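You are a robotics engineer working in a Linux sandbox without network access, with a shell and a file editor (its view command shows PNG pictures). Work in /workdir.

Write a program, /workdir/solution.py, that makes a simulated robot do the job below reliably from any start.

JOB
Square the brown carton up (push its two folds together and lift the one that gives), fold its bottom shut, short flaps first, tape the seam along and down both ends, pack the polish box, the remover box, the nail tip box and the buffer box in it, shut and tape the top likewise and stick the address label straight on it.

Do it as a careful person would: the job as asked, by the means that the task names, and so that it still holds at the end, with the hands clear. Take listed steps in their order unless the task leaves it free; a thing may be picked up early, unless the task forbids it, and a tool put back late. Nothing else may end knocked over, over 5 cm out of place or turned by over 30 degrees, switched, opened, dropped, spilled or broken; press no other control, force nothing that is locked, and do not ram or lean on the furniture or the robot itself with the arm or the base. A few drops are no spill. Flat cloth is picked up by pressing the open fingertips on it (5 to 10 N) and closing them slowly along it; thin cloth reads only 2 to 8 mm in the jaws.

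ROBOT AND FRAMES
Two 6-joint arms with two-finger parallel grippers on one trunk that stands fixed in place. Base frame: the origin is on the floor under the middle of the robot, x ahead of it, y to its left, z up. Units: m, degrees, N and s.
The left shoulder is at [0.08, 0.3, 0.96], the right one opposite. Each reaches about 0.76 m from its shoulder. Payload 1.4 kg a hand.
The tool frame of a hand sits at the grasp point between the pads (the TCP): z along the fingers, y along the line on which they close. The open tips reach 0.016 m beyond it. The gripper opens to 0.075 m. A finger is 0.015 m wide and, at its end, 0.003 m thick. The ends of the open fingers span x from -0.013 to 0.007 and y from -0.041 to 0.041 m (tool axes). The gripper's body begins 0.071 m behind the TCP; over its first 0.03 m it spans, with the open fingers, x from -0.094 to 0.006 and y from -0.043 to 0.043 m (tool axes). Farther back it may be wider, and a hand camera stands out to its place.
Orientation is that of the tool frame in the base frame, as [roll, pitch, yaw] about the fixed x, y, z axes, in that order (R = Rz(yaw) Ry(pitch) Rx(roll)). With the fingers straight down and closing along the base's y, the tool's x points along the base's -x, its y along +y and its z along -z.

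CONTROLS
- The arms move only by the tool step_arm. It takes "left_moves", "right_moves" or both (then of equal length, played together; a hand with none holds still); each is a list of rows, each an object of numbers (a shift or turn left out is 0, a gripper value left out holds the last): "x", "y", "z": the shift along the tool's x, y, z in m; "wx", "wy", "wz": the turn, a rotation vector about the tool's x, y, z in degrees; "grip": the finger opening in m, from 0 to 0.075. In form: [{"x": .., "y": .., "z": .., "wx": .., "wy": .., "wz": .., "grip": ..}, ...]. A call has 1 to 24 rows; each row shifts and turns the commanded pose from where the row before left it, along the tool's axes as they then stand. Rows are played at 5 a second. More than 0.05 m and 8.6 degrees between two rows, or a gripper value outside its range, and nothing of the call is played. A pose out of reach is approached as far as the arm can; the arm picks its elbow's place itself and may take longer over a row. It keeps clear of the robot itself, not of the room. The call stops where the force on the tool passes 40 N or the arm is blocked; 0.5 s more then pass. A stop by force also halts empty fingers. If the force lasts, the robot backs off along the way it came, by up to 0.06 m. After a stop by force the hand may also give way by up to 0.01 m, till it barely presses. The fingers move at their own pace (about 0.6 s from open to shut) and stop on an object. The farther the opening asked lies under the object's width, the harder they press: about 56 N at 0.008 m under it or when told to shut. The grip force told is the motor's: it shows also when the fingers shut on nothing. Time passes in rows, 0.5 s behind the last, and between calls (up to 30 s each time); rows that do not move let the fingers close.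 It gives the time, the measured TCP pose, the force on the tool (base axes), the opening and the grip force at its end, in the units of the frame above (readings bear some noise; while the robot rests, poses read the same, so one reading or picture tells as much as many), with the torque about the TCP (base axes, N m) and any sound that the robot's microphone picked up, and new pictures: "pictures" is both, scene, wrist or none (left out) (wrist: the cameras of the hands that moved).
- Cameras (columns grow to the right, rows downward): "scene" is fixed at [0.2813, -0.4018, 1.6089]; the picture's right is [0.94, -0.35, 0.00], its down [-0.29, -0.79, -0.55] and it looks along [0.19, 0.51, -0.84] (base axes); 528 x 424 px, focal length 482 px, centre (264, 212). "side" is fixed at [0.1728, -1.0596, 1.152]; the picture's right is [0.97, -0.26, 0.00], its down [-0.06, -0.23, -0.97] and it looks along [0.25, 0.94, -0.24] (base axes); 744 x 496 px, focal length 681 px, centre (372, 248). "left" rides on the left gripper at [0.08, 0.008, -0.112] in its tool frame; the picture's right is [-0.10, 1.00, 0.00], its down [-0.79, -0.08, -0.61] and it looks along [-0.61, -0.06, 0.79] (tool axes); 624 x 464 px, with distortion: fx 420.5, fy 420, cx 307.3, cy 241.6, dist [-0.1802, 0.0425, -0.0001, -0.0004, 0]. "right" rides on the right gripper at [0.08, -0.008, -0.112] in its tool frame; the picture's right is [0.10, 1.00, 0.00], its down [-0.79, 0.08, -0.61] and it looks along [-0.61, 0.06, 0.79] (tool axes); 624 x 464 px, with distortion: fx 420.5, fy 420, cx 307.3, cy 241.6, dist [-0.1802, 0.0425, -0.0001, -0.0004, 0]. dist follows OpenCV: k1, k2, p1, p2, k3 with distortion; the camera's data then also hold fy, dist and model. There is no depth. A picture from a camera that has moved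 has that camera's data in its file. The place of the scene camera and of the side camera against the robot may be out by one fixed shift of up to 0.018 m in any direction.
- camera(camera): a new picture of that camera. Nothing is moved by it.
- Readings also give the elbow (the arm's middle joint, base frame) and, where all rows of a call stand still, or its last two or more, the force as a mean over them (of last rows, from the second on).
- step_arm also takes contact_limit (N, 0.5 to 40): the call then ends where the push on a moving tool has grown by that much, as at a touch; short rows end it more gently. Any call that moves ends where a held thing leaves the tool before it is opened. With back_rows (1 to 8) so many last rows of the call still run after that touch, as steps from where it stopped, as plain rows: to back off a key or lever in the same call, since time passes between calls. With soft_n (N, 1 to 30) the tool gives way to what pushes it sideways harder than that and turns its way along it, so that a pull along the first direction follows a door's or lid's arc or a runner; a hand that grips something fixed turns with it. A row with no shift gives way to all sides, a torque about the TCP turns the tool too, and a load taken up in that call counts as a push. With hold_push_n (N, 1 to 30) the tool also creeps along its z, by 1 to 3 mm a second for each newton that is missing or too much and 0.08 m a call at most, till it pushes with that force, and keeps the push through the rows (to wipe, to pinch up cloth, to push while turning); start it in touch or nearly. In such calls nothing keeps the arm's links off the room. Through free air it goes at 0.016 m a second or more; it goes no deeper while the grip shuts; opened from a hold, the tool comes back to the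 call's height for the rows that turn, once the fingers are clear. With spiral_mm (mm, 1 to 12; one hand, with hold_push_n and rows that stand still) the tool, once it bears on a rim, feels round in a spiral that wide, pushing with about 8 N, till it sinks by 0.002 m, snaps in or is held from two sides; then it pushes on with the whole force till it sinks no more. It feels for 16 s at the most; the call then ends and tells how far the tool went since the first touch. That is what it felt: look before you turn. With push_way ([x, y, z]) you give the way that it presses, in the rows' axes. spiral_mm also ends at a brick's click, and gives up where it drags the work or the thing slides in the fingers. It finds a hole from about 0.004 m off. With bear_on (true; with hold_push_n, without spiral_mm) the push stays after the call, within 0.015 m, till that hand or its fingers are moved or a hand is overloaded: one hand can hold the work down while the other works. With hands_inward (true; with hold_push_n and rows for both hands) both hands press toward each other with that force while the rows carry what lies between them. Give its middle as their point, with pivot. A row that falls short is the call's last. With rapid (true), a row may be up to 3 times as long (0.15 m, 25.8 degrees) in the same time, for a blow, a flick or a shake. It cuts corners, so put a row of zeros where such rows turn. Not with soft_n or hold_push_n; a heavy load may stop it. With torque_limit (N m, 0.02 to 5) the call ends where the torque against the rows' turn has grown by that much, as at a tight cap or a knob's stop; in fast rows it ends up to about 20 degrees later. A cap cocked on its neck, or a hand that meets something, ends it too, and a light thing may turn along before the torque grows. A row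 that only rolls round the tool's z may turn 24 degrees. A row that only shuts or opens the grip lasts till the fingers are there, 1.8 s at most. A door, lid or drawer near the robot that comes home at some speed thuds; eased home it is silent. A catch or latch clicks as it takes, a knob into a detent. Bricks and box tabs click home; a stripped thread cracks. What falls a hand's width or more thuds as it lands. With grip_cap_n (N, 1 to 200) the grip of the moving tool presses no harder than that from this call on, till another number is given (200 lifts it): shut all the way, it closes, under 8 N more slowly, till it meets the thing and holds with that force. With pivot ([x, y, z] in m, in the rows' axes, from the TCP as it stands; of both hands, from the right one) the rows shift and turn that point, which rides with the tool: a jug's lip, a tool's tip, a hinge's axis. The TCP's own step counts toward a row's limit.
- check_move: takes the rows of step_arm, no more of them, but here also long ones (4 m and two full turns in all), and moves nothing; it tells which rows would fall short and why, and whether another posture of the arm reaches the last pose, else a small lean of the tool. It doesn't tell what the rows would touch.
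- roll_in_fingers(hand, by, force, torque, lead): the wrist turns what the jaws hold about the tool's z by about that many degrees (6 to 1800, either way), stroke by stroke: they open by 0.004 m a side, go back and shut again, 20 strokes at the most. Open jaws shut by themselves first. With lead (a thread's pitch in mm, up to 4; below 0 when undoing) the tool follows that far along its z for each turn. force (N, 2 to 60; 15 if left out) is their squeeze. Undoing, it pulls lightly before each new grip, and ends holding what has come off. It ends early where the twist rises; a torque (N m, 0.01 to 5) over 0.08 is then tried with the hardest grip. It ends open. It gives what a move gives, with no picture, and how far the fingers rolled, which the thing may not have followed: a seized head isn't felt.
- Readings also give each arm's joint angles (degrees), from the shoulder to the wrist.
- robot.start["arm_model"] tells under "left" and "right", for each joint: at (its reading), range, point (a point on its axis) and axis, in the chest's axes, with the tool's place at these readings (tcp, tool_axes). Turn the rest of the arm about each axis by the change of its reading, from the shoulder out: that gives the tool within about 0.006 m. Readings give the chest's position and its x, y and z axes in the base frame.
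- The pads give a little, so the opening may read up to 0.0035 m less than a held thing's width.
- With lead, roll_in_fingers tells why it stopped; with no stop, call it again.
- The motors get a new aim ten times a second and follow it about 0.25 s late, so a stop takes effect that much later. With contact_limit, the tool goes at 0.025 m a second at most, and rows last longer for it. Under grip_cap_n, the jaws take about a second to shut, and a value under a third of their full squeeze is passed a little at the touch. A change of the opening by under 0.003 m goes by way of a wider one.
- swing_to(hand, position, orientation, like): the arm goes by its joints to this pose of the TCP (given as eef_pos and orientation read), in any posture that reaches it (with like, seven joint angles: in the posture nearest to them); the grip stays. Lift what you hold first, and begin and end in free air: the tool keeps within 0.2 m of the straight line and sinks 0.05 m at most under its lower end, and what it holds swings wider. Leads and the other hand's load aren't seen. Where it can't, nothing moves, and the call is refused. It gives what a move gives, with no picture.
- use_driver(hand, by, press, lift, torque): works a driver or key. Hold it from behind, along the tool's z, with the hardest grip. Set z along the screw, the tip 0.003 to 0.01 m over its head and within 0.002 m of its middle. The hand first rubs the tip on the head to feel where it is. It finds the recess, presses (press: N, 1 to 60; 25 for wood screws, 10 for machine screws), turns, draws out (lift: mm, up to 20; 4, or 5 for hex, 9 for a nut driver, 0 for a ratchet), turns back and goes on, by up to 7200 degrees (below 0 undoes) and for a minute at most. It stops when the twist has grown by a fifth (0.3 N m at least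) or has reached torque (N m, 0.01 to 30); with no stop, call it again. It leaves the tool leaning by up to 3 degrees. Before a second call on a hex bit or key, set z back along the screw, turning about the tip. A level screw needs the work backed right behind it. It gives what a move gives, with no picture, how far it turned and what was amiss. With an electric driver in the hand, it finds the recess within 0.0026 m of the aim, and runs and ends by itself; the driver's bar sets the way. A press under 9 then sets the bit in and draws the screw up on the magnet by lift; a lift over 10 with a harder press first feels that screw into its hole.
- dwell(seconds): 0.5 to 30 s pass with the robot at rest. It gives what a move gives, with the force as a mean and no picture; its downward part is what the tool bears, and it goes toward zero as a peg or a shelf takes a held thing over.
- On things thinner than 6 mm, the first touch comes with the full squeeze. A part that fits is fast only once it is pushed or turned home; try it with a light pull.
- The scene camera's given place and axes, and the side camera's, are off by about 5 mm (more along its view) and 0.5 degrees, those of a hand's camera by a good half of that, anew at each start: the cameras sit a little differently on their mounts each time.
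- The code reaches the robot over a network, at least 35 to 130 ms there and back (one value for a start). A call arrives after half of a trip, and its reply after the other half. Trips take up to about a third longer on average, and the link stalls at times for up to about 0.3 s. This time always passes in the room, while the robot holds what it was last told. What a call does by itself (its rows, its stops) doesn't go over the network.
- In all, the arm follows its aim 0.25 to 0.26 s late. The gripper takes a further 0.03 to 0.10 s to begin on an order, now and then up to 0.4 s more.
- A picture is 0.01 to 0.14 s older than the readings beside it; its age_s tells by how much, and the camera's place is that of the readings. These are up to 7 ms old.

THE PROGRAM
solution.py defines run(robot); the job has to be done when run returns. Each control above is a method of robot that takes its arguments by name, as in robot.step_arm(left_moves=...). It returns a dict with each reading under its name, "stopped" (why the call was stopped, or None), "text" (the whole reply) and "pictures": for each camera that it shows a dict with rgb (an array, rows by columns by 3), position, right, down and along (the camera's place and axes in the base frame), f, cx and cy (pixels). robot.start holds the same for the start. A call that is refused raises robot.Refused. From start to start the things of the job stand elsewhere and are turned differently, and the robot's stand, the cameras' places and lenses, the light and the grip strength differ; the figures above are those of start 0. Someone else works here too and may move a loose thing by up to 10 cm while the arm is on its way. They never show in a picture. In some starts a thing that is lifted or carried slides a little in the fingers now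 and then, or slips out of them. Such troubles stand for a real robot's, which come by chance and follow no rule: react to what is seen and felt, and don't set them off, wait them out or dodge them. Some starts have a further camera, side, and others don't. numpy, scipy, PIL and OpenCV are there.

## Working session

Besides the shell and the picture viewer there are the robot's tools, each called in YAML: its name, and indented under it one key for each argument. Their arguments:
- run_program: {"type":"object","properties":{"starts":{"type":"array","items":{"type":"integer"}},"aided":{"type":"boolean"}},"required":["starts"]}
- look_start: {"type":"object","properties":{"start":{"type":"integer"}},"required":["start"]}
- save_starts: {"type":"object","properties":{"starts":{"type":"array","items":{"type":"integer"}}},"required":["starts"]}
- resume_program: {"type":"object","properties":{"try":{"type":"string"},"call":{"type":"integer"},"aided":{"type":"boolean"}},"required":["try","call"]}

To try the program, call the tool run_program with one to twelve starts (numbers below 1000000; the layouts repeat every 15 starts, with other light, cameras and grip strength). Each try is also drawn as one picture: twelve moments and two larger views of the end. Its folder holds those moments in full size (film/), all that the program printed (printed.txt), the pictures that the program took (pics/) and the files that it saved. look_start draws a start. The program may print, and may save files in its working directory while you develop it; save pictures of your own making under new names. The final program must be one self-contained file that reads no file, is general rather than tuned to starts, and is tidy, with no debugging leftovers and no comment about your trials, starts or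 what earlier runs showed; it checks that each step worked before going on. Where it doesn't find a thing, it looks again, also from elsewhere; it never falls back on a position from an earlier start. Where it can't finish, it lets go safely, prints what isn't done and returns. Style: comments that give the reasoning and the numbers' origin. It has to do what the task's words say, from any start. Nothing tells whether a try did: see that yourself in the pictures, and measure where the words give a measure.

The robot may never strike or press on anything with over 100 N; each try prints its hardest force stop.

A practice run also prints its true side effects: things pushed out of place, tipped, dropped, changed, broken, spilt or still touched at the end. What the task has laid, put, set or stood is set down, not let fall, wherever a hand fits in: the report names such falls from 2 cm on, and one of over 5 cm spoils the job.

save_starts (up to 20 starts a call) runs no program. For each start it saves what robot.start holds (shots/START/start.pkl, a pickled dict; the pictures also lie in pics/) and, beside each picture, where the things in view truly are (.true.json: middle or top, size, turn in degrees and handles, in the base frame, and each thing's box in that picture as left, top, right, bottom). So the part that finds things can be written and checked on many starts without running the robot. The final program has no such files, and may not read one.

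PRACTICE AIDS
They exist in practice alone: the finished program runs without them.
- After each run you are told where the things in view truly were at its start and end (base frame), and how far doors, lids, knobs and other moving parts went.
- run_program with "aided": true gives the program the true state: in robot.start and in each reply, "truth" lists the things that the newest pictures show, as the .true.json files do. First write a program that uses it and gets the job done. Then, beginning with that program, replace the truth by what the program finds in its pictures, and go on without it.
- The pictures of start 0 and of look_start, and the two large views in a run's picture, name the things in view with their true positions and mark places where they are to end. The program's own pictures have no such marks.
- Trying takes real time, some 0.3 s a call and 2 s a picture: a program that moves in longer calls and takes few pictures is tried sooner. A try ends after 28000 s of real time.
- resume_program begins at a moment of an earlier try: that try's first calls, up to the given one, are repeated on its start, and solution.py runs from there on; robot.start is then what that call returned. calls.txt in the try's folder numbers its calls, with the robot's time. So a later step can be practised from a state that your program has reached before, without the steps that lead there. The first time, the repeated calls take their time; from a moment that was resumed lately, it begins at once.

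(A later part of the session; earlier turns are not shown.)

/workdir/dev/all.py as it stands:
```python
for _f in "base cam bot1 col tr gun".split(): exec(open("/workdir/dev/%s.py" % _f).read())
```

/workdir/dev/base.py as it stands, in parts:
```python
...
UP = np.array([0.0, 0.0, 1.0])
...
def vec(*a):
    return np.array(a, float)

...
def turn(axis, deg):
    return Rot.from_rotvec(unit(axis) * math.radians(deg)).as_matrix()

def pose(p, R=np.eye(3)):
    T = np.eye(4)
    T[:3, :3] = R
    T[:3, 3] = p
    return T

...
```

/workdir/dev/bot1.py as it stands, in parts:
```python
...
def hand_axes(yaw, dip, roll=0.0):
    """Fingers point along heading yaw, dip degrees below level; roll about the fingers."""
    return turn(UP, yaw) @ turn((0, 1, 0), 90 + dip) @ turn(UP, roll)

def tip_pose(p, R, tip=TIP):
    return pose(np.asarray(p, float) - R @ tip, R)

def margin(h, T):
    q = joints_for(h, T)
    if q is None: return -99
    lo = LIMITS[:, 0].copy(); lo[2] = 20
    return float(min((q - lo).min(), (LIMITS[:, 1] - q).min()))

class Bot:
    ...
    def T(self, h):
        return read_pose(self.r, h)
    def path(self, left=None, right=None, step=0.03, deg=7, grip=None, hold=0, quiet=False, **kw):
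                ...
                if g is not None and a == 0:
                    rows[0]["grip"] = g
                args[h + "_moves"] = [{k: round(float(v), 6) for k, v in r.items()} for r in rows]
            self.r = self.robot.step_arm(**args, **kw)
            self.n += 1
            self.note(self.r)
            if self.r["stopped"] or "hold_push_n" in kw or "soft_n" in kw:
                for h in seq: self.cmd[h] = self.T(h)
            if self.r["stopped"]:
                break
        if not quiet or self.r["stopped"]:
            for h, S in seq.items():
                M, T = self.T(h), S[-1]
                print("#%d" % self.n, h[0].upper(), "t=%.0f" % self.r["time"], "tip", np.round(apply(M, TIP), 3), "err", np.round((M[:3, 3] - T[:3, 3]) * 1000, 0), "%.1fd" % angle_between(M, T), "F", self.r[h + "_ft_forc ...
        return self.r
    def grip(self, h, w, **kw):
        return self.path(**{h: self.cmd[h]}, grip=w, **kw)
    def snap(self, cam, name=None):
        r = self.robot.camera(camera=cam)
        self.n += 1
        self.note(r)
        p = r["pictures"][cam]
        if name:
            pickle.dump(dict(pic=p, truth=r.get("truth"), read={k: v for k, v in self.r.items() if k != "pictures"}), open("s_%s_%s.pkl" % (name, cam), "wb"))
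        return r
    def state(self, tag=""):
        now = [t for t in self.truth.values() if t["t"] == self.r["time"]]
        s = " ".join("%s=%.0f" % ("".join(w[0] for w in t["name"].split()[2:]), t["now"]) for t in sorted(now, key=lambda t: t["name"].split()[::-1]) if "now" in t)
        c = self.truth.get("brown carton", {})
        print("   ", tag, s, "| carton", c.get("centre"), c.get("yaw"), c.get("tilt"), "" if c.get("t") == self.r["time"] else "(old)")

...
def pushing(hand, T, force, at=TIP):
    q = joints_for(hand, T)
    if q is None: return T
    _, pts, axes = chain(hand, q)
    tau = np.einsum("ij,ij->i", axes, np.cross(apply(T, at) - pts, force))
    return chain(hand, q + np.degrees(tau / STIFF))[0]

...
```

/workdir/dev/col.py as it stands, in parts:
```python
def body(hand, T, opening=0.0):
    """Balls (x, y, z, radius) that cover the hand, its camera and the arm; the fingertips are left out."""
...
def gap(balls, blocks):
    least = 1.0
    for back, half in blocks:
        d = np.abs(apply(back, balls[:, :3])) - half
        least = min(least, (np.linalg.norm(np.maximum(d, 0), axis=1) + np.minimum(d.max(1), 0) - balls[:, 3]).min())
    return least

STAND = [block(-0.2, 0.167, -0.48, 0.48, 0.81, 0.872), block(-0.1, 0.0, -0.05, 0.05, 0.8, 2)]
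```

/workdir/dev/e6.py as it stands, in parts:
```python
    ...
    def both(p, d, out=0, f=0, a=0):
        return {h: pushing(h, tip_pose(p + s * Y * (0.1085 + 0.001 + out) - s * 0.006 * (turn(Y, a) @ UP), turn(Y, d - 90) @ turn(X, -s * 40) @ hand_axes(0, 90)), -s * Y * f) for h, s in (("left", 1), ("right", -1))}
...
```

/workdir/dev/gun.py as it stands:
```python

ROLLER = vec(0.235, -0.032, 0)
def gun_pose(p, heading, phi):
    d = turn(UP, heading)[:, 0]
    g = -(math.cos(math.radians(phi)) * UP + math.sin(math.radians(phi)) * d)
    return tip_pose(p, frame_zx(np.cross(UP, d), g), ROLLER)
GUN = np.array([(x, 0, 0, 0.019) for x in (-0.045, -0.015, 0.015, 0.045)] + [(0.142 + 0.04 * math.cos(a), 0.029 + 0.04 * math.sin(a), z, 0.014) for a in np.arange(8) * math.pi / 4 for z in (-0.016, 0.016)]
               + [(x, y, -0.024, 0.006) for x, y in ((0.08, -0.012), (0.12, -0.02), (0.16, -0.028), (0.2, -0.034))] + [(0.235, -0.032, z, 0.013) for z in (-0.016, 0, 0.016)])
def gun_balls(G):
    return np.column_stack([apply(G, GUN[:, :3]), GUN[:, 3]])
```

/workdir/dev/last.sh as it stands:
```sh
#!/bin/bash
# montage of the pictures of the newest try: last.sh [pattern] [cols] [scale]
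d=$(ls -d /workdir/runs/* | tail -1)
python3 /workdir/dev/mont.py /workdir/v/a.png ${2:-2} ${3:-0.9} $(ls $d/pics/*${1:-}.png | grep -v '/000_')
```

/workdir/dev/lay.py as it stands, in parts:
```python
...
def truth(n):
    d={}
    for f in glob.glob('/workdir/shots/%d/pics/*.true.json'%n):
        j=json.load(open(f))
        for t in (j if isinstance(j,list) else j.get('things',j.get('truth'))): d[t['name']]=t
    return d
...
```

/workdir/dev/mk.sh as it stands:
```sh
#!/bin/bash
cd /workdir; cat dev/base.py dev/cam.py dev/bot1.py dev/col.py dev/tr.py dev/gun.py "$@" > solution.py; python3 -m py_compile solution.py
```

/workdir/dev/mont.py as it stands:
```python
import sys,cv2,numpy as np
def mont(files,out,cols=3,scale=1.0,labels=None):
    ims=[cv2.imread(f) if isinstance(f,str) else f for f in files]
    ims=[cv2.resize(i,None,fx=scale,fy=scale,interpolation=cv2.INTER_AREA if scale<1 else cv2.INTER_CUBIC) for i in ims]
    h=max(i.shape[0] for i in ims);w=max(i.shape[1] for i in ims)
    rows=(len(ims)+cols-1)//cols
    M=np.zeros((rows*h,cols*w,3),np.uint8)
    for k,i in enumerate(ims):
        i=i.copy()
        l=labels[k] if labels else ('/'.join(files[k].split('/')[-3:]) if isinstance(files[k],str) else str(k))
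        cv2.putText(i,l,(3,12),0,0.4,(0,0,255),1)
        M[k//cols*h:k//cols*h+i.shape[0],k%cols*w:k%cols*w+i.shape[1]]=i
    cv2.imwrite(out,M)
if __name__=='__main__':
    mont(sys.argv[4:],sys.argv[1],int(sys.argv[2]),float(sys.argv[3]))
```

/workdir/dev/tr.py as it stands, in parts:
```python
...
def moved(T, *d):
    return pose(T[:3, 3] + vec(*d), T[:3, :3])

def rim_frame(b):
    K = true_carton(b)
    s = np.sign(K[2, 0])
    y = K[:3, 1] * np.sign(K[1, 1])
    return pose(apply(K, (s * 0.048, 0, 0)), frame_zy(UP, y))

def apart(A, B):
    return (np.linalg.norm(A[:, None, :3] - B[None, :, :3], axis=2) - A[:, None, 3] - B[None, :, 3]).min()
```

resume_program:
  try: "033_start0"
  call: 79
  aided: true

```text
start 0: the program ran to its end; ended at 156 s after 9 calls; force stops 1, the hardest at 43 N; side effects: order back bottom is still touched; order front bottom is still touched; picture: runs/034_start0/film.png
truly, at the start (base frame, m): brown carton middle [0.474, 0.01, 0.742], turned -90.0 degrees; polish box middle [0.404, 0.431, 0.763], turned -95.0 degrees; brown carton inside top [0.432, 0.01, 0.818], turned -90.0 degrees; remover box middle [0.486, 0.424, 0.765], turned -95.0 degrees; nail tip box middle [0.394, 0.309, 0.757], turned -95.0 degrees; buffer box middle [0.476, 0.302, 0.759], turned -95.0 degrees; address label middle [0.59, 0.341, 0.821], turned -95.0 degrees; brown carton front bottom flap middle [0.388, 0.01, 0.742], turned to 0.0 degrees (shut 90.0, open 0.0); brown carton left bottom flap middle [0.392, 0.04, 0.748], turned to 0.0 degrees (shut 90.0, open 0.0); brown carton back bottom flap middle [0.388, -0.14, 0.751], turned to 0.0 degrees (shut 90.0, open 0.0); brown carton right bottom flap middle [0.392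, -0.17, 0.744], turned to -0.0 degrees (shut 90.0, open 0.0); brown carton left wall middle [0.474, 0.04, 0.748], turned to 2.0 degrees (shut 90.0, open 0.0); brown carton back wall middle [0.475, -0.14, 0.751], turned to 178.0 degrees (shut 90.0, open 0.0); brown carton right wall middle [0.475, -0.17, 0.744], turned to 2.0 degrees (shut 90.0, open 0.0); green work board middle [0.524, 0.366, 0.743], turned -95.0 degrees; brown carton left top flap middle [0.557, 0.04, 0.748], turned to 0.0 degrees (shut 90.0, open 0.0)
truly, at the end (base frame, m): brown carton middle [0.326, -0.02, 0.864], turned -123.0 degrees; polish box middle [0.404, 0.431, 0.763], turned -95.0 degrees; brown carton inside top [0.391, -0.061, 0.906], turned -123.0 degrees; nail tip box middle [0.394, 0.309, 0.757], turned -95.0 degrees; buffer box middle [0.476, 0.302, 0.759], turned -95.0 degrees; address label middle [0.59, 0.341, 0.821], turned -95.0 degrees; brown carton back bottom flap middle [0.447, -0.089, 0.947], turned to 22.8 degrees (shut 90.0, open 0.0); brown carton front bottom flap middle [0.355, -0.038, 0.93], turned to 61.9 degrees (shut 90.0, open 0.0); brown carton left bottom flap middle [0.431, -0.002, 0.907], turned to 92.4 degrees (shut 90.0, open 0.0); brown carton right bottom flap middle [0.354, -0.115, 0.907], turned to 91.5 degrees (shut 90.0, open 0.0); brown carton back wall middle [0.459, -0.097, 0.864], turned to 87.6 degrees (shut 90.0, open 0.0); brown carton left wall middle [0.451, 0.031, 0.864], turned to 92.4 degrees (shut 90.0, open 0.0); brown carton right wall middle [0.335, -0.148, 0.864], turned to 92.4 degrees (shut 90.0, open 0.0); brown carton back top flap middle [0.459, -0.097, 0.778], turned to 0.1 degrees (shut 90.0, open 0.0); brown carton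 front top flap middle [0.327, -0.02, 0.778], turned to 1.4 degrees (shut 90.0, open 0.0); brown carton left top flap middle [0.451, 0.031, 0.782], turned to 0.0 degrees (shut 90.0, open 0.0)
truly, parts that move: brown carton front bottom flap turns from 90 (shut) to 0 (open) degrees: 0 at the start, -1.7 to 76.1 on the way, 61.9 at the end; brown carton left bottom flap turns from 90 (shut) to 0 (open) degrees: 0 at the start, 0 to 99.7 on the way, 92.4 at the end; brown carton back bottom flap turns from 90 (shut) to 0 (open) degrees: 0 at the start, 0 to 42 on the way, 22.8 at the end; brown carton right bottom flap turns from 90 (shut) to 0 (open) degrees: -0 at the start, -0 to 100.3 on the way, 91.5 at the end; brown carton left wall turns from 90 (shut) to 0 (open) degrees: 2 at the start, 2 to 92.4 on the way, 92.4 at the end; brown carton back wall turns from 90 (shut) to 0 (open) degrees: 178 at the start, 87.6 to 178 on the way, 87.6 at the end; brown carton right wall turns from 90 (shut) to 0 (open) degrees: 2 at the start, 2 to 92.4 on the way, 92.4 at the end; brown carton left top flap turns from 90 (shut) to 0 (open) degrees: 0 at the start, 0 to 0 on the way, 0 at the end
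  apart 0.092
  !! reach left [  8.  -3. -18. -18. -18. -18. -18. -18. -18. -18. -18. -18. -18.] [ 27.0448  63.2234  35.2292 105.6073  26.9035 -59.3282]
#1 L t=143 tip [ 0.35  -0.014  0.943] err [-9.  1.  6.] 8.4d F [2.2, 1.5, 2.2] w 0.0026 stopped in row 4 (right hand): the force on the tool passed its limit  
#1 R t=143 tip [ 0.439 -0.108  0.944] err [-3. -3.  6.] 7.0d F [-1.9, -3.4, 8.2] w 0.0028 stopped in row 4 (right hand): the force on the tool passed its limit  
    turned bbf=42 fbf=43 lbf=92 rbf=92 btf=1 ftf=1 ltf=0 rtf=-0 bw=91 lw=89 rw=89 | carton [0.323, -0.048, 0.864] -100.0 86 
  apart 0.087
    opened bbf=35 fbf=36 lbf=92 rbf=92 btf=1 ltf=0 rtf=-0 bw=88 lw=92 rw=92 | carton [0.332, -0.027, 0.864] -121.0 90 
  apart 0.084
    at (0.048, 0.038, -10, 6.5) [-3.04, 2.61, 5.02] [3.35, -3.73, 5.55] bbf=38 fbf=39 lbf=92 rbf=92 btf=1 ftf=0 rtf=-0 bw=88 lw=92 rw=92 | carton [0.332, -0.026, 0.864] -121.0 90 
  apart 0.071
    at (0.052, 0.025, -20, 6.5) [-2.57, 4.04, 11.33] [2.09, -4.85, 10.5] bbf=39 fbf=48 lbf=92 rbf=92 btf=1 ftf=-0 ltf=0 bw=88 lw=92 rw=92 | carton [0.332, -0.027, 0.864] -121.0 90 
  apart 0.072
    at (0.052, 0.002, -20, 7) [-0.68, 1.2, 11.58] [-4.06, -9.18, 24.33] bbf=42 fbf=76 lbf=92 rbf=92 btf=5 ftf=-3 ltf=0 bw=88 lw=92 rw=92 | carton [0.338, -0.029, 0.864] -119.0 90 
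[[ 0.8784  0.478   0.      0.4066]
 [-0.478   0.8784  0.     -0.0641]
 [ 0.      0.      1.      0.9118]
 [ 0.      0.      0.      1.    ]]
  apart 0.068
#7 L t=156 tip [ 0.388 -0.027  0.941] err [ 10.  -3. -49.] 2.6d F [-0.8, 1.8, 3.1] w 0.0397 stopped in row 5 (right hand): the held thing left the tool; the comma 
#7 R t=156 tip [ 0.426 -0.097  0.943] err [  4.  -1. -47.] 6.4d F [0.7, -0.2, 0.0] w 0.0400 stopped in row 5 (right hand): the held thing left the tool; the comma 
    rel bbf=23 fbf=62 lbf=92 rbf=92 btf=0 ftf=1 ltf=0 bw=88 lw=92 rw=92 | carton [0.326, -0.02, 0.864] -123.0 90 
[[ 0.8495  0.5275  0.      0.3928]
 [-0.5275  0.8495  0.     -0.0586]
 [ 0.      0.      1.      0.912 ]
 [ 0.      0.      0.      1.    ]]
```

```bash
cd /workdir; cat > dev/e10.py <<'E'

def run(robot):
    b = Bot(robot)
    C = pose((0.40, -0.06, 0.912), turn(UP, -6))
    def pinch(a): return C @ pose((0.077, 0, 0), turn(Y, -a)) @ tip_pose((0, -0.04, 0.04), hand_axes(90, 40))
    def L(x, z, fx=0, fz=0, y=0.05): return pushing("left", C @ tip_pose((x, y, z), hand_axes(-25, 35)), C[:3, :3] @ vec(fx, 0, -fz))
    def arc(a, f, r=0.058):
        t = math.radians(a); return L(-0.077 + r * math.sin(t) - 0.004 * math.cos(t), r * math.cos(t) + 0.008 * math.sin(t), f * math.cos(t), f * math.sin(t))
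    def R(x, z, lean, fx, fz, w=0.03): return pushing("right", C @ tip_pose((0.077 - x, -0.04, z), turn(Y, -max(lean, 0)) @ hand_axes(90, 40) @ turn(UP, max(-lean, 0)), vec(0.004, -w / 2, 0.016)), C[:3, :3] @ vec(-fx, 0, -fz))
    def show(t): b.state("%s %s %s apart %.3f" % (t, b.r.get("left_mean force"), b.r.get("right_mean force"), apart(body("left", b.T("left")), body("right", b.T("right")))))
    b.path(left=[b.cmd["left"]] * 3 + [moved(b.cmd["left"], 0, 0, 0.06)], grip=0.045, quiet=True)
    b.path(left=[L(-0.1, 0.1), L(-0.1, 0.058)], grip=0.0, quiet=True); show("ready")
    b.path(left=[arc(0, 5), arc(15, 6), arc(30, 6)], step=0.01, hold=2, quiet=True); show("30")
    b.path(left=[arc(a, 6) for a in (45, 60, 75, 90)] + [arc(90, 12)], step=0.01, hold=2, quiet=True); show("90")
    b.path(right=[pinch(a) for a in (15, 30, 45, 55)], hold=2, quiet=True); show("turned")
    b.snap("side")
    b.path(right=R(0.044, 0.03, 30, 3, 5), grip=0.03, hold=2, quiet=True); show("opened")
    b.path(right=[R(0.052, 0.02, 0, 2, 6), R(0.052, 0.002, -10, 0, 12)], step=0.01, hold=2, quiet=True); show("down")
    b.snap("side")
    b.path(left=[arc(90, 5), L(0.012, 0.008, 3, 5), L(0.012, 0.008, 0, 14)], step=0.008, hold=2, quiet=True); show("over")
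    b.path(right=R(0.05, 0.08, 0, 0, 0), step=0.015, hold=2, quiet=True); show("off")
    b.snap("side"); print(rim_frame(b)); print(repr(b.cmd))
E
python3 - <<'E'
s=open('/workdir/dev/bot1.py').read()
s=s.replace("""            if self.r["stopped"]:
                break
""","""            if self.r["stopped"]:
                break
        if "held thing left" in (self.r["stopped"] or ""):
            k = a + int(self.r["stopped"].split("row ")[1].split()[0].strip(":"))
            return self.path(**{h: S[min(k, len(S) - 1):] for h, S in seq.items()}, step=step, deg=deg + 0.1, quiet=quiet, **kw)
""")
open('/workdir/dev/bot1.py','w').write(s)
E
dev/mk.sh dev/e10.py
```

```text
(no output)
```

resume_program:
  try: "033_start0"
  call: 76
  aided: true

```text
start 0: the program ran to its end; ended at 163 s after 13 calls; force stops 0; side effects: order front bottom is still touched; picture: runs/035_start0/film.png
truly, at the start (base frame, m): brown carton middle [0.474, 0.01, 0.742], turned -90.0 degrees; polish box middle [0.404, 0.431, 0.763], turned -95.0 degrees; brown carton inside top [0.432, 0.01, 0.818], turned -90.0 degrees; remover box middle [0.486, 0.424, 0.765], turned -95.0 degrees; nail tip box middle [0.394, 0.309, 0.757], turned -95.0 degrees; buffer box middle [0.476, 0.302, 0.759], turned -95.0 degrees; address label middle [0.59, 0.341, 0.821], turned -95.0 degrees; brown carton front bottom flap middle [0.388, 0.01, 0.742], turned to 0.0 degrees (shut 90.0, open 0.0); brown carton left bottom flap middle [0.392, 0.04, 0.748], turned to 0.0 degrees (shut 90.0, open 0.0); brown carton back bottom flap middle [0.388, -0.14, 0.751], turned to 0.0 degrees (shut 90.0, open 0.0); brown carton right bottom flap middle [0.392, -0.17, 0.744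], turned to -0.0 degrees (shut 90.0, open 0.0); brown carton left wall middle [0.474, 0.04, 0.748], turned to 2.0 degrees (shut 90.0, open 0.0); brown carton back wall middle [0.475, -0.14, 0.751], turned to 178.0 degrees (shut 90.0, open 0.0); brown carton right wall middle [0.475, -0.17, 0.744], turned to 2.0 degrees (shut 90.0, open 0.0); green work board middle [0.524, 0.366, 0.743], turned -95.0 degrees; brown carton left top flap middle [0.557, 0.04, 0.748], turned to 0.0 degrees (shut 90.0, open 0.0)
truly, at the end (base frame, m): brown carton middle [0.299, -0.034, 0.864], turned -109.0 degrees; polish box middle [0.404, 0.431, 0.763], turned -95.0 degrees; brown carton inside top [0.372, -0.059, 0.906], turned -109.0 degrees; remover box middle [0.486, 0.424, 0.765], turned -95.0 degrees; buffer box middle [0.476, 0.302, 0.759], turned -95.0 degrees; address label middle [0.59, 0.341, 0.821], turned -95.0 degrees; brown carton left bottom flap middle [0.391, 0.004, 0.907], turned to 92.5 degrees (shut 90.0, open 0.0); brown carton back bottom flap middle [0.427, -0.085, 0.947], turned to 24.6 degrees (shut 90.0, open 0.0); brown carton front bottom flap middle [0.335, -0.046, 0.917], turned to 83.2 degrees (shut 90.0, open 0.0); brown carton left wall middle [0.406, 0.039, 0.864], turned to 87.4 degrees (shut 90.0, open 0.0); brown carton back wall middle [0.442, -0.09, 0.864], turned to 92.6 degrees (shut 90.0, open 0.0); brown carton right bottom flap middle [0.35, -0.127, 0.907], turned to 91.5 degrees (shut 90.0, open 0.0); brown carton right wall middle [0.336, -0.163, 0.864], turned to 87.4 degrees (shut 90.0, open 0.0); brown carton back top flap middle [0.442, -0.09, 0.778], turned to 0.2 degrees (shut 90.0, open 0.0); brown carton front top flap middle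 [0.3, -0.034, 0.778], turned to 1.5 degrees (shut 90.0, open 0.0); brown carton right top flap middle [0.335, -0.163, 0.782], turned to -0.0 degrees (shut 90.0, open 0.0)
truly, parts that move: brown carton front bottom flap turns from 90 (shut) to 0 (open) degrees: 0 at the start, -1.7 to 90.4 on the way, 83.2 at the end; brown carton left bottom flap turns from 90 (shut) to 0 (open) degrees: 0 at the start, 0 to 99.7 on the way, 92.5 at the end; brown carton back bottom flap turns from 90 (shut) to 0 (open) degrees: 0 at the start, 0 to 54.1 on the way, 24.6 at the end; brown carton right bottom flap turns from 90 (shut) to 0 (open) degrees: -0 at the start, -0 to 100.3 on the way, 91.5 at the end; brown carton left wall turns from 90 (shut) to 0 (open) degrees: 2 at the start, 2 to 88.5 on the way, 87.4 at the end; brown carton back wall turns from 90 (shut) to 0 (open) degrees: 178 at the start, 91.5 to 178 on the way, 92.6 at the end; brown carton right wall turns from 90 (shut) to 0 (open) degrees: 2 at the start, 2 to 88.5 on the way, 87.4 at the end; brown carton left top flap turns from 90 (shut) to 0 (open) degrees: 0 at the start, 0 to 0 on the way, 0 at the end
    ready None None apart 0.178 bbf=2 fbf=-1 lbf=95 rbf=95 btf=1 ftf=1 rtf=-0 bw=93 lw=87 rw=87 | carton [0.322, -0.048, 0.866] -96.0 90 
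    30 [-5.03, 2.13, 2.89] [3.13, -0.32, -0.02] apart 0.137 bbf=5 fbf=15 lbf=92 rbf=92 btf=1 ftf=-1 rtf=-0 bw=92 lw=88 rw=88 | carton [0.336, -0.051, 0.864] -97.0 90 
    90 [0.0, 0.0, 9.44] [1.7, -0.52, -0.09] apart 0.115 bbf=4 fbf=90 lbf=92 rbf=92 btf=1 ftf=4 ltf=0 bw=92 lw=88 rw=88 | carton [0.331, -0.051, 0.864] -97.0 90 
    turned [-0.6, 0.32, 10.03] [1.95, 2.03, 1.23] apart 0.067 bbf=54 fbf=90 lbf=92 rbf=92 ftf=7 ltf=0 rtf=-0 bw=93 lw=87 rw=87 | carton [0.323, -0.05, 0.863] -97.0 89 
    opened [-0.52, -0.17, 9.37] [1.74, -1.74, 4.1] apart 0.065 bbf=40 fbf=90 lbf=93 rbf=92 ftf=13 ltf=0 bw=92 lw=88 rw=88 | carton [0.311, -0.046, 0.862] -101.0 89 
    down [-0.03, -0.4, 9.53] [-1.16, -6.31, 20.41] apart 0.075 bbf=34 fbf=90 lbf=93 rbf=92 ftf=10 ltf=0 bw=92 lw=88 rw=88 | carton [0.314, -0.047, 0.863] -101.0 90 
    over [0.42, -0.17, 11.93] [-0.52, -5.22, 20.59] apart 0.064 bbf=34 fbf=90 lbf=94 rbf=92 btf=-1 ltf=0 bw=92 lw=88 rw=88 | carton [0.313, -0.043, 0.864] -101.0 90 
    off [-0.15, 0.0, 1.82] [-1.54, -0.02, -0.54] apart 0.072 bbf=25 fbf=83 lbf=92 rbf=92 btf=0 ltf=0 bw=93 lw=87 rw=87 | carton [0.299, -0.034, 0.864] -109.0 90 
[[ 0.9398  0.3418  0.      0.3705]
 [-0.3418  0.9398  0.     -0.0621]
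 [ 0.      0.      1.      0.912 ]
 [ 0.      0.      0.      1.    ]]
{'left': array([[-0.6074,  0.5287,  0.5929,  0.3756],
       [ 0.4091,  0.8479, -0.3371,  0.0213],
       [-0.681 ,  0.0378, -0.7313,  0.8883],
       [ 0.    ,  0.    ,  0.    ,  1.    ]]), 'right': array([[-0.0672, -0.9945,  0.0801,  0.4067],
       [-0.6393,  0.1045,  0.7618, -0.1107],
       [-0.766 ,  0.    , -0.6428,  1.0053],
       [ 0.    ,  0.    ,  0.    ,  1.    ]])}
```

```bash
cd /workdir; bash dev/last.sh side
```

```text
(no output)
```

View /workdir/v/a.png

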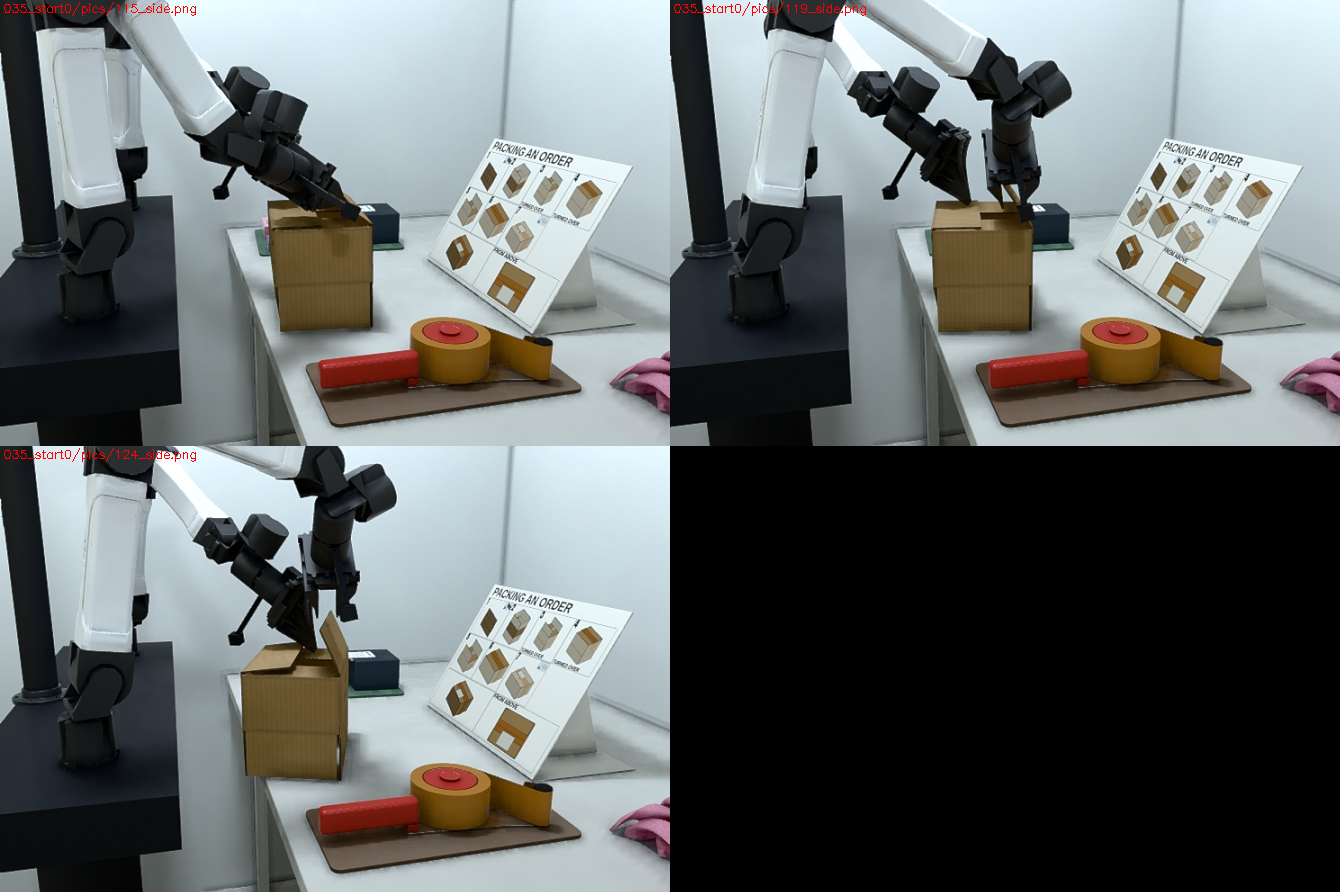

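```bash
cd /workdir; cat > dev/e11.py <<'E'

def run(robot):
    b = Bot(robot)
    C = pose((0.40, -0.06, 0.912), turn(UP, -6))
    def L(x, z, fx=0, fz=0, y=0.05): return pushing("left", C @ tip_pose((x, y, z), hand_axes(-25, 35)), C[:3, :3] @ vec(fx, 0, -fz))
    AT = vec(0.007, 0, -0.009)
    def R(a, f, p, out=0):
        t = math.radians(a); e = vec(-math.sin(t), 0, math.cos(t)); n = vec(-math.cos(t), 0, -math.sin(t))
        lift = max(0, 0.025 * math.sin(t - math.radians(45)))
        return pushing("right", C @ tip_pose(vec(0.08, -0.01, 0) + e * (0.075 + out) - n * (lift + 0.0015), hand_axes(25, 45), AT), C[:3, :3] @ (f * n - p * e), AT)
    def show(t): b.state("%s %s %s apart %.3f" % (t, b.r.get("left_mean force"), b.r.get("right_mean force"), apart(body("left", b.T("left")), body("right", b.T("right")))))
    b.cmd["left"] = L(-0.019, 0.008, 0, 12)
    b.path(right=[b.cmd["right"]] * 3 + [moved(b.cmd["right"], 0, 0, 0.06)], grip=0.045, quiet=True)
    b.path(right=[R(0, 0, 0, 0.03), R(0, 0, 3)], grip=0.0, quiet=True, hold=2); show("ready")
    prev = 0
    for a, f, p in ((15, 4, 4), (35, 4, 3), (60, 5, 1), (90, 9, 0)):
        b.path(right=[R(t, f, p) for t in np.linspace(prev, a, 4)[1:]], left=L(-0.019, 0.008, 3 * math.cos(math.radians(a)), 12), step=0.01, hold=2, quiet=True); show(a)
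        prev = a
    b.snap("side")
    b.path(left=[L(-0.019, 0.008, 0, 5), L(0.015, 0.008, 3, 5), L(0.015, 0.008, 0, 16)], step=0.008, hold=2, quiet=True); show("over")
    b.path(right=moved(R(90, 0, 0), -0.02, -0.05, 0.08), step=0.015, hold=2, quiet=True); show("off")
    b.snap("side"); b.snap("right"); print(rim_frame(b)); print(repr(b.cmd))
E
dev/mk.sh dev/e11.py
```

```text
(no output)
```

resume_program:
  try: "035_start0"
  call: 80
  aided: true

```text
start 0: the program ran to its end; ended at 167 s after 11 calls; force stops 0; side effects: order back bottom is still touched; order front bottom is still touched; picture: runs/036_start0/film.png
truly, at the start (base frame, m): brown carton middle [0.474, 0.01, 0.742], turned -90.0 degrees; polish box middle [0.404, 0.431, 0.763], turned -95.0 degrees; brown carton inside top [0.432, 0.01, 0.818], turned -90.0 degrees; remover box middle [0.486, 0.424, 0.765], turned -95.0 degrees; nail tip box middle [0.394, 0.309, 0.757], turned -95.0 degrees; buffer box middle [0.476, 0.302, 0.759], turned -95.0 degrees; address label middle [0.59, 0.341, 0.821], turned -95.0 degrees; brown carton front bottom flap middle [0.388, 0.01, 0.742], turned to 0.0 degrees (shut 90.0, open 0.0); brown carton left bottom flap middle [0.392, 0.04, 0.748], turned to 0.0 degrees (shut 90.0, open 0.0); brown carton back bottom flap middle [0.388, -0.14, 0.751], turned to 0.0 degrees (shut 90.0, open 0.0); brown carton right bottom flap middle [0.392, -0.17, 0.744], turned to -0.0 degrees (shut 90.0, open 0.0); brown carton left wall middle [0.474, 0.04, 0.748], turned to 2.0 degrees (shut 90.0, open 0.0); brown carton back wall middle [0.475, -0.14, 0.751], turned to 178.0 degrees (shut 90.0, open 0.0); brown carton right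 wall middle [0.475, -0.17, 0.744], turned to 2.0 degrees (shut 90.0, open 0.0); green work board middle [0.524, 0.366, 0.743], turned -95.0 degrees; brown carton left top flap middle [0.557, 0.04, 0.748], turned to 0.0 degrees (shut 90.0, open 0.0)
truly, at the end (base frame, m): brown carton middle [0.33, -0.051, 0.864], turned -97.0 degrees; polish box middle [0.404, 0.431, 0.763], turned -95.0 degrees; brown carton inside top [0.406, -0.061, 0.906], turned -97.0 degrees; remover box middle [0.486, 0.424, 0.765], turned -95.0 degrees; nail tip box middle [0.394, 0.309, 0.757], turned -95.0 degrees; buffer box middle [0.476, 0.302, 0.759], turned -95.0 degrees; address label middle [0.59, 0.341, 0.821], turned -95.0 degrees; brown carton left bottom flap middle [0.413, 0.005, 0.906], turned to 92.5 degrees (shut 90.0, open 0.0); brown carton front bottom flap middle [0.368, -0.056, 0.912], turned to 90.4 degrees (shut 90.0, open 0.0); brown carton back bottom flap middle [0.444, -0.072, 0.912], turned to 90.3 degrees (shut 90.0, open 0.0); brown carton right bottom flap middle [0.399, -0.132, 0.907], turned to 91.6 degrees (shut 90.0, open 0.0); brown carton back wall middle [0.482, -0.077, 0.864], turned to 92.6 degrees (shut 90.0, open 0.0); brown carton right wall middle [0.392, -0.17, 0.864], turned to 87.4 degrees (shut 90.0, open 0.0); brown carton front top flap middle [0.333, -0.051, 0.778], turned to 4.0 degrees (shut 90.0, open 0.0); brown carton back top flap middle [0.481, -0.076, 0.778], turned to 1.5 degrees (shut 90.0, open 0.0); brown carton right top flap middle [0.392, -0.17, 0.781], turned to -0.0 degrees (shut 90.0, open 0.0)
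truly, parts that move: brown carton front bottom flap turns from 90 (shut) to 0 (open) degrees: 0 at the start, -1.4 to 90.4 on the way, 90.4 at the end; brown carton left bottom flap turns from 90 (shut) to 0 (open) degrees: 0 at the start, 0 to 95.2 on the way, 92.5 at the end; brown carton back bottom flap turns from 90 (shut) to 0 (open) degrees: 0 at the start, 0 to 90.4 on the way, 90.3 at the end; brown carton right bottom flap turns from 90 (shut) to 0 (open) degrees: -0 at the start, -0 to 94.8 on the way, 91.6 at the end; brown carton left wall turns from 90 (shut) to 0 (open) degrees: 2 at the start, 2 to 88.2 on the way, 87.4 at the end; brown carton back wall turns from 90 (shut) to 0 (open) degrees: 178 at the start, 91.8 to 178 on the way, 92.6 at the end; brown carton right wall turns from 90 (shut) to 0 (open) degrees: 2 at the start, 2 to 88.2 on the way, 87.4 at the end; brown carton left top flap turns from 90 (shut) to 0 (open) degrees: 0 at the start, 0 to 0 on the way, 0 at the end
    ready [0.12, -0.27, 9.5] [0.81, 0.07, 5.87] apart 0.071 bbf=0 fbf=90 lbf=92 rbf=92 ftf=4 ltf=0 bw=92 lw=88 rw=88 | carton [0.331, -0.051, 0.864] -97.0 90 
    15 [-0.5, 0.44, 7.33] [3.59, 0.36, 7.24] apart 0.051 bbf=11 fbf=90 lbf=92 rbf=92 ftf=6 ltf=0 bw=92 lw=88 rw=88 | carton [0.327, -0.05, 0.864] -97.0 90 
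    35 [0.64, -0.41, 8.37] [2.56, -1.61, 8.85] apart 0.033 bbf=19 fbf=90 lbf=92 rbf=92 ftf=10 ltf=0 bw=92 lw=88 rw=88 | carton [0.322, -0.05, 0.863] -97.0 90 
    60 [-0.41, 0.05, 8.75] [3.3, 0.66, 5.04] apart 0.021 bbf=53 fbf=90 lbf=92 rbf=92 ftf=6 ltf=0 bw=92 lw=88 rw=88 | carton [0.327, -0.05, 0.864] -97.0 90 
    90 [0.25, -0.36, 9.58] [1.35, -0.49, 4.06] apart 0.015 bbf=90 fbf=90 lbf=92 rbf=92 ftf=8 ltf=0 bw=92 lw=88 rw=88 | carton [0.325, -0.05, 0.863] -97.0 90 
    over [-3.34, 4.38, 15.15] [3.49, -3.27, 3.43] apart 0.010 bbf=90 fbf=90 lbf=92 rbf=92 btf=1 ltf=0 bw=93 lw=87 rw=87 | carton [0.33, -0.051, 0.864] -97.0 90 
    off [-0.72, 1.42, 13.92] [-0.23, 0.44, -0.7] apart 0.068 bbf=90 fbf=90 lbf=92 rbf=92 ftf=4 ltf=0 bw=93 lw=87 rw=87 | carton [0.33, -0.051, 0.864] -97.0 90 
[[ 0.99    0.1408  0.      0.4056]
 [-0.1408  0.99    0.     -0.0639]
 [ 0.      0.      1.      0.9119]
 [ 0.      0.      0.      1.    ]]
{'left': array([[-0.6228,  0.5307,  0.5749,  0.3737],
       [ 0.4229,  0.8465, -0.3233,  0.025 ],
       [-0.6582,  0.0418, -0.7517,  0.883 ],
       [ 0.    ,  0.    ,  0.    ,  1.    ]]), 'right': array([[-0.6686, -0.3256,  0.6686,  0.3946],
       [-0.2302,  0.9455,  0.2302, -0.1168],
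       [-0.7071, -0.    , -0.7071,  1.0098],
       [ 0.    ,  0.    ,  0.    ,  1.    ]])}
```

```bash
cd /workdir; bash dev/last.sh
```

```text
(no output)
```

View /workdir/v/a.png

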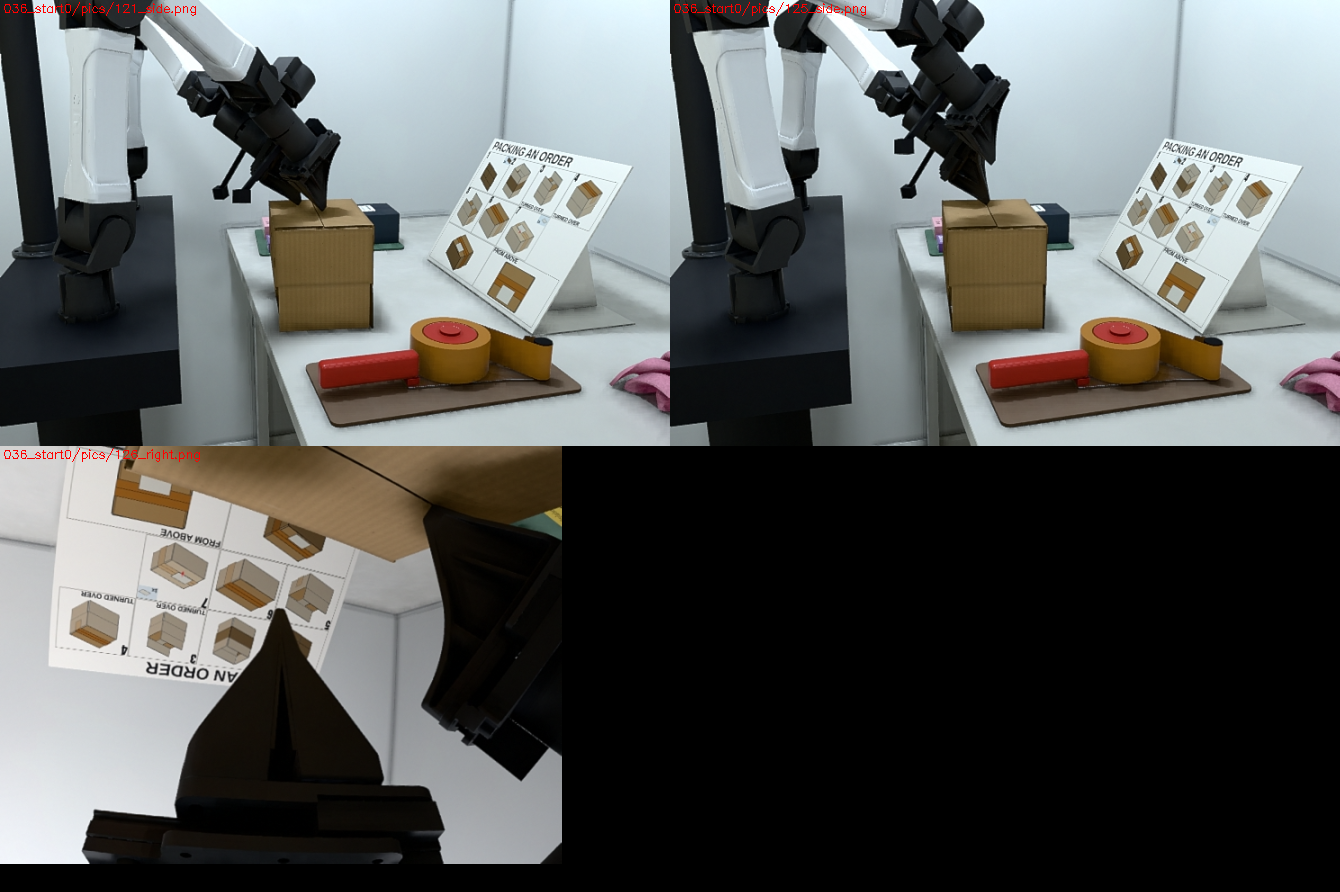

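```bash
cd /workdir
tail -1 runs/036_start0/calls.txt; cat > dev/e12.py <<'E'

def run(robot):
    b = Bot(robot)
    P = vec(0.385, -0.372, 0.772)
    def show(t):
        g = b.truth["red tape gun"]; print(t, b.r.get("right_mean force"), b.r["right_wrist_torque"], b.r["right_grasp_force"], b.r["right_gripper_width"], b.T("right")[:3, 3], {k: v for k, v in g.items() if k in ("centre", "tilt", "yaw", "handles", "t")}, b.r["time"])
    b.path(right=[pose(P + UP * 0.2, hand_axes(0, 60)), pose(P + UP * 0.06, hand_axes(0, 65))], grip=0.06, quiet=True)
    b.snap("right", "over")
    b.path(right=pose(P, hand_axes(0, 65)), step=0.012, quiet=True)
    b.grip("right", 0.0, grip_cap_n=10, hold=5); show("grip")
    N = vec(0.39 + 0.24, -0.372, 0.748)
    def arc(a): return pushing("right", pose(N + turn(Y, a) @ (P - N), hand_axes(0, 65 - 25 * min(1, a / 45))), UP * (2.5 + a / 60), vec(0, 0, 0))
    prev = 0
    for a in (20, 45, 70, 90):
        b.path(right=[arc(t) for t in np.linspace(prev, a, 5)[1:]], step=0.015, hold=2, quiet=True); show(a); prev = a
        if a in (45, 90): b.snap("side")
    b.grip("right", 0.0, grip_cap_n=200, hold=5); show("tight")
    b.path(right=moved(b.cmd["right"], 0, 0, 0.03), hold=3, step=0.01); show("lift")
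    b.snap("right", "hang"); b.snap("side"); print(b.truth["red tape gun"])
E
dev/mk.sh dev/e12.py; python3 - <<'E'
exec(open("dev/all.py").read())
P = vec(0.385, -0.372, 0.772);N = vec(0.39 + 0.24, -0.372, 0.748)
for a in range(0,91,15):
    T=pose(N + turn(Y, a) @ (P - N), hand_axes(0, 65 - 25 * min(1, a / 45))); print(a,T[:3,3],margin("right",T), gap(body("right",T),STAND))
E
```

```text
91 167.4 s camera
0 [ 0.385 -0.372  0.772] 41.00914248921637 0.06288609308800415
15 [ 0.3996 -0.372   0.8346] 40.29757422730313 0.0696299286564058
30 [ 0.4298 -0.372   0.8913] 44.73341132580805 0.10340694946698914
45 [ 0.4737 -0.372   0.9382] 51.70255386434083 0.15091599692429458
60 [ 0.5283 -0.372   0.9722] 69.9353461013409 0.21497136494902763
75 [ 0.5898 -0.372   0.9909] 64.18226126343365 0.278296728428518
90 [ 0.654 -0.372  0.993] 38.12705135760682 0.24980029571548218
```

```bash
cd /workdir; python3 - <<'E'
s=open('dev/e12.py').read()
s=s.replace("pose(N + turn(Y, a) @ (P - N), hand_axes","pose((N + turn(Y, a) @ (P - N)) * vec(0, 1, 1) + X * (0.385 + a * 0.001), hand_axes")
open('dev/e12.py','w').write(s)
E
dev/mk.sh dev/e12.py
```

```text
(no output)
```

resume_program:
  try: "036_start0"
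  call: 91
  aided: true

```text
start 0: the program ran to its end; ended at 190 s after 14 calls; force stops 0; side effects: order gun is still touched; order back bottom is still touched; order front bottom is still touched; picture: runs/037_start0/film.png
truly, at the start (base frame, m): brown carton middle [0.474, 0.01, 0.742], turned -90.0 degrees; polish box middle [0.404, 0.431, 0.763], turned -95.0 degrees; brown carton inside top [0.432, 0.01, 0.818], turned -90.0 degrees; remover box middle [0.486, 0.424, 0.765], turned -95.0 degrees; nail tip box middle [0.394, 0.309, 0.757], turned -95.0 degrees; buffer box middle [0.476, 0.302, 0.759], turned -95.0 degrees; address label middle [0.59, 0.341, 0.821], turned -95.0 degrees; brown carton front bottom flap middle [0.388, 0.01, 0.742], turned to 0.0 degrees (shut 90.0, open 0.0); brown carton left bottom flap middle [0.392, 0.04, 0.748], turned to 0.0 degrees (shut 90.0, open 0.0); brown carton back bottom flap middle [0.388, -0.14, 0.751], turned to 0.0 degrees (shut 90.0, open 0.0); brown carton right bottom flap middle [0.392, -0.17, 0.744], turned to -0.0 degrees (shut 90.0, open 0.0); brown carton left wall middle [0.474, 0.04, 0.748], turned to 2.0 degrees (shut 90.0, open 0.0); brown carton back wall middle [0.475, -0.14, 0.751], turned to 178.0 degrees (shut 90.0, open 0.0); brown carton right wall middle [0.475, -0.17, 0.744], turned to 2.0 degrees (shut 90.0, open 0.0); green work board middle [0.524, 0.366, 0.743], turned -95.0 degrees; brown carton left top flap middle [0.557, 0.04, 0.748], turned to 0.0 degrees (shut 90.0, open 0.0)
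truly, at the end (base frame, m): brown carton middle [0.331, -0.051, 0.864], turned -97.0 degrees; polish box middle [0.404, 0.431, 0.763], turned -95.0 degrees; brown carton inside top [0.407, -0.061, 0.906], turned -97.0 degrees; remover box middle [0.486, 0.424, 0.765], turned -95.0 degrees; nail tip box middle [0.394, 0.309, 0.757], turned -95.0 degrees; buffer box middle [0.476, 0.302, 0.759], turned -95.0 degrees; address label middle [0.59, 0.341, 0.821], turned -95.0 degrees; brown carton left bottom flap middle [0.413, 0.005, 0.906], turned to 92.5 degrees (shut 90.0, open 0.0); brown carton front bottom flap middle [0.368, -0.056, 0.912], turned to 90.4 degrees (shut 90.0, open 0.0); brown carton back bottom flap middle [0.444, -0.072, 0.912], turned to 90.3 degrees (shut 90.0, open 0.0); brown carton back wall middle [0.482, -0.077, 0.864], turned to 92.5 degrees (shut 90.0, open 0.0); red tape gun middle [0.498, -0.36, 0.928], turned -10.0 degrees; brown carton right bottom flap middle [0.399, -0.132, 0.907], turned to 91.6 degrees (shut 90.0, open 0.0); brown carton front top flap middle [0.333, -0.051, 0.778], turned to 3.4 degrees (shut 90.0, open 0.0); brown carton right wall middle [0.393, -0.17, 0.864], turned to 87.5 degrees (shut 90.0, open 0.0); brown carton back top flap middle [0.481, -0.077, 0.778], turned to 1.9 degrees (shut 90.0, open 0.0)
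truly, parts that move: brown carton front bottom flap turns from 90 (shut) to 0 (open) degrees: 0 at the start, -1.4 to 90.4 on the way, 90.4 at the end; brown carton left bottom flap turns from 90 (shut) to 0 (open) degrees: 0 at the start, 0 to 95.2 on the way, 92.5 at the end; brown carton back bottom flap turns from 90 (shut) to 0 (open) degrees: 0 at the start, 0 to 90.4 on the way, 90.3 at the end; brown carton right bottom flap turns from 90 (shut) to 0 (open) degrees: -0 at the start, -0 to 94.8 on the way, 91.6 at the end; brown carton left wall turns from 90 (shut) to 0 (open) degrees: 2 at the start, 2 to 88.2 on the way, 87.5 at the end; brown carton back wall turns from 90 (shut) to 0 (open) degrees: 178 at the start, 91.8 to 178 on the way, 92.5 at the end; brown carton right wall turns from 90 (shut) to 0 (open) degrees: 2 at the start, 2 to 88.2 on the way, 87.5 at the end; brown carton left top flap turns from 90 (shut) to 0 (open) degrees: 0 at the start, 0 to 0 on the way, 0 at the end
#4 R t=177 tip [ 0.391 -0.373  0.758] err [-1. -1.  1.] 0.4d F [-0.4, 0.8, 0.0] w 0.0226  
grip [0.0, -0.2, 0.57] [0.1, 0.03, -0.01] 7.9 0.0226 [ 0.3841 -0.3733  0.7728] {'centre': [0.484, -0.355, 0.775], 'yaw': 1.0, 'tilt': 0, 'handles': [[0.39, -0.374, 0.775]], 't': 176.8} 176.8
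20 [0.62, -0.05, -3.41] [-0.13, 0.13, 0.1] 10.3 0.022 [ 0.4047 -0.3736  0.8542] {'centre': [0.498, -0.355, 0.821], 'yaw': 0.0, 'tilt': 20, 'handles': [[0.411, -0.373, 0.854]], 't': 179.3} 179.3
45 [1.15, -0.39, -2.94] [-0.12, 0.15, 0.04] 10.7 0.022 [ 0.4276 -0.3733  0.9385] {'centre': [0.498, -0.359, 0.869], 'yaw': -3.0, 'tilt': 46, 'handles': [[0.433, -0.374, 0.937]], 't': 181.9} 181.9
70 [-1.52, 0.1, -4.23] [-0.08, 0.14, 0.03] 11.2 0.022 [ 0.4515 -0.3725  0.9853] {'centre': [0.486, -0.36, 0.894], 'yaw': -7.0, 'tilt': 70, 'handles': [[0.455, -0.374, 0.982]], 't': 184.1} 184.1
90 [-2.05, 0.24, -4.58] [-0.06, 0.18, 0.02] 10.7 0.022 [ 0.4717 -0.3717  0.992 ] {'centre': [0.496, -0.36, 0.897], 'yaw': -10.0, 'tilt': 77, 'handles': [[0.474, -0.373, 0.988]], 't': 185.9} 185.9
#11 R t=188 tip [ 0.484 -0.372  0.982] err [-12.   1. -12.] 3.8d F [-1.4, 0.2, -5.0] w 0.0221  
tight [-1.27, 0.21, -4.38] [-0.06, 0.14, -0.02] 55.2 0.0221 [ 0.472  -0.3718  0.992 ] {'centre': [0.496, -0.36, 0.897], 'yaw': -10.0, 'tilt': 77, 'handles': [[0.475, -0.373, 0.988]], 't': 187.7} 187.7
#12 R t=190 tip [ 0.486 -0.372  1.013] err [-10.   1. -10.] 3.6d F [-1.2, -0.1, -4.6] w 0.0221  
lift [-0.89, 0.45, -4.79] [-0.05, 0.14, 0.02] 55.2 0.0221 [ 0.4734 -0.3725  1.0235] {'centre': [0.498, -0.36, 0.928], 'yaw': -10.0, 'tilt': 77, 'handles': [[0.477, -0.374, 1.02]], 't': 189.6} 189.6
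{'name': 'red tape gun', 'centre': [0.498, -0.36, 0.928], 'size': [0.307, 0.125, 0.058], 'yaw': -10.0, 'tilt': 77, 'foot_top_z': [0.77, 1.086], 'handles': [[0.477, -0.374, 1.02]], 't': 189.6}
```

```bash
cd /workdir; d=$(ls -d runs/* | tail -1); python3 dev/mont.py v/a.png 3 0.75 $(ls $d/pics/*.png | tail -5)
```

```text
(no output)
```

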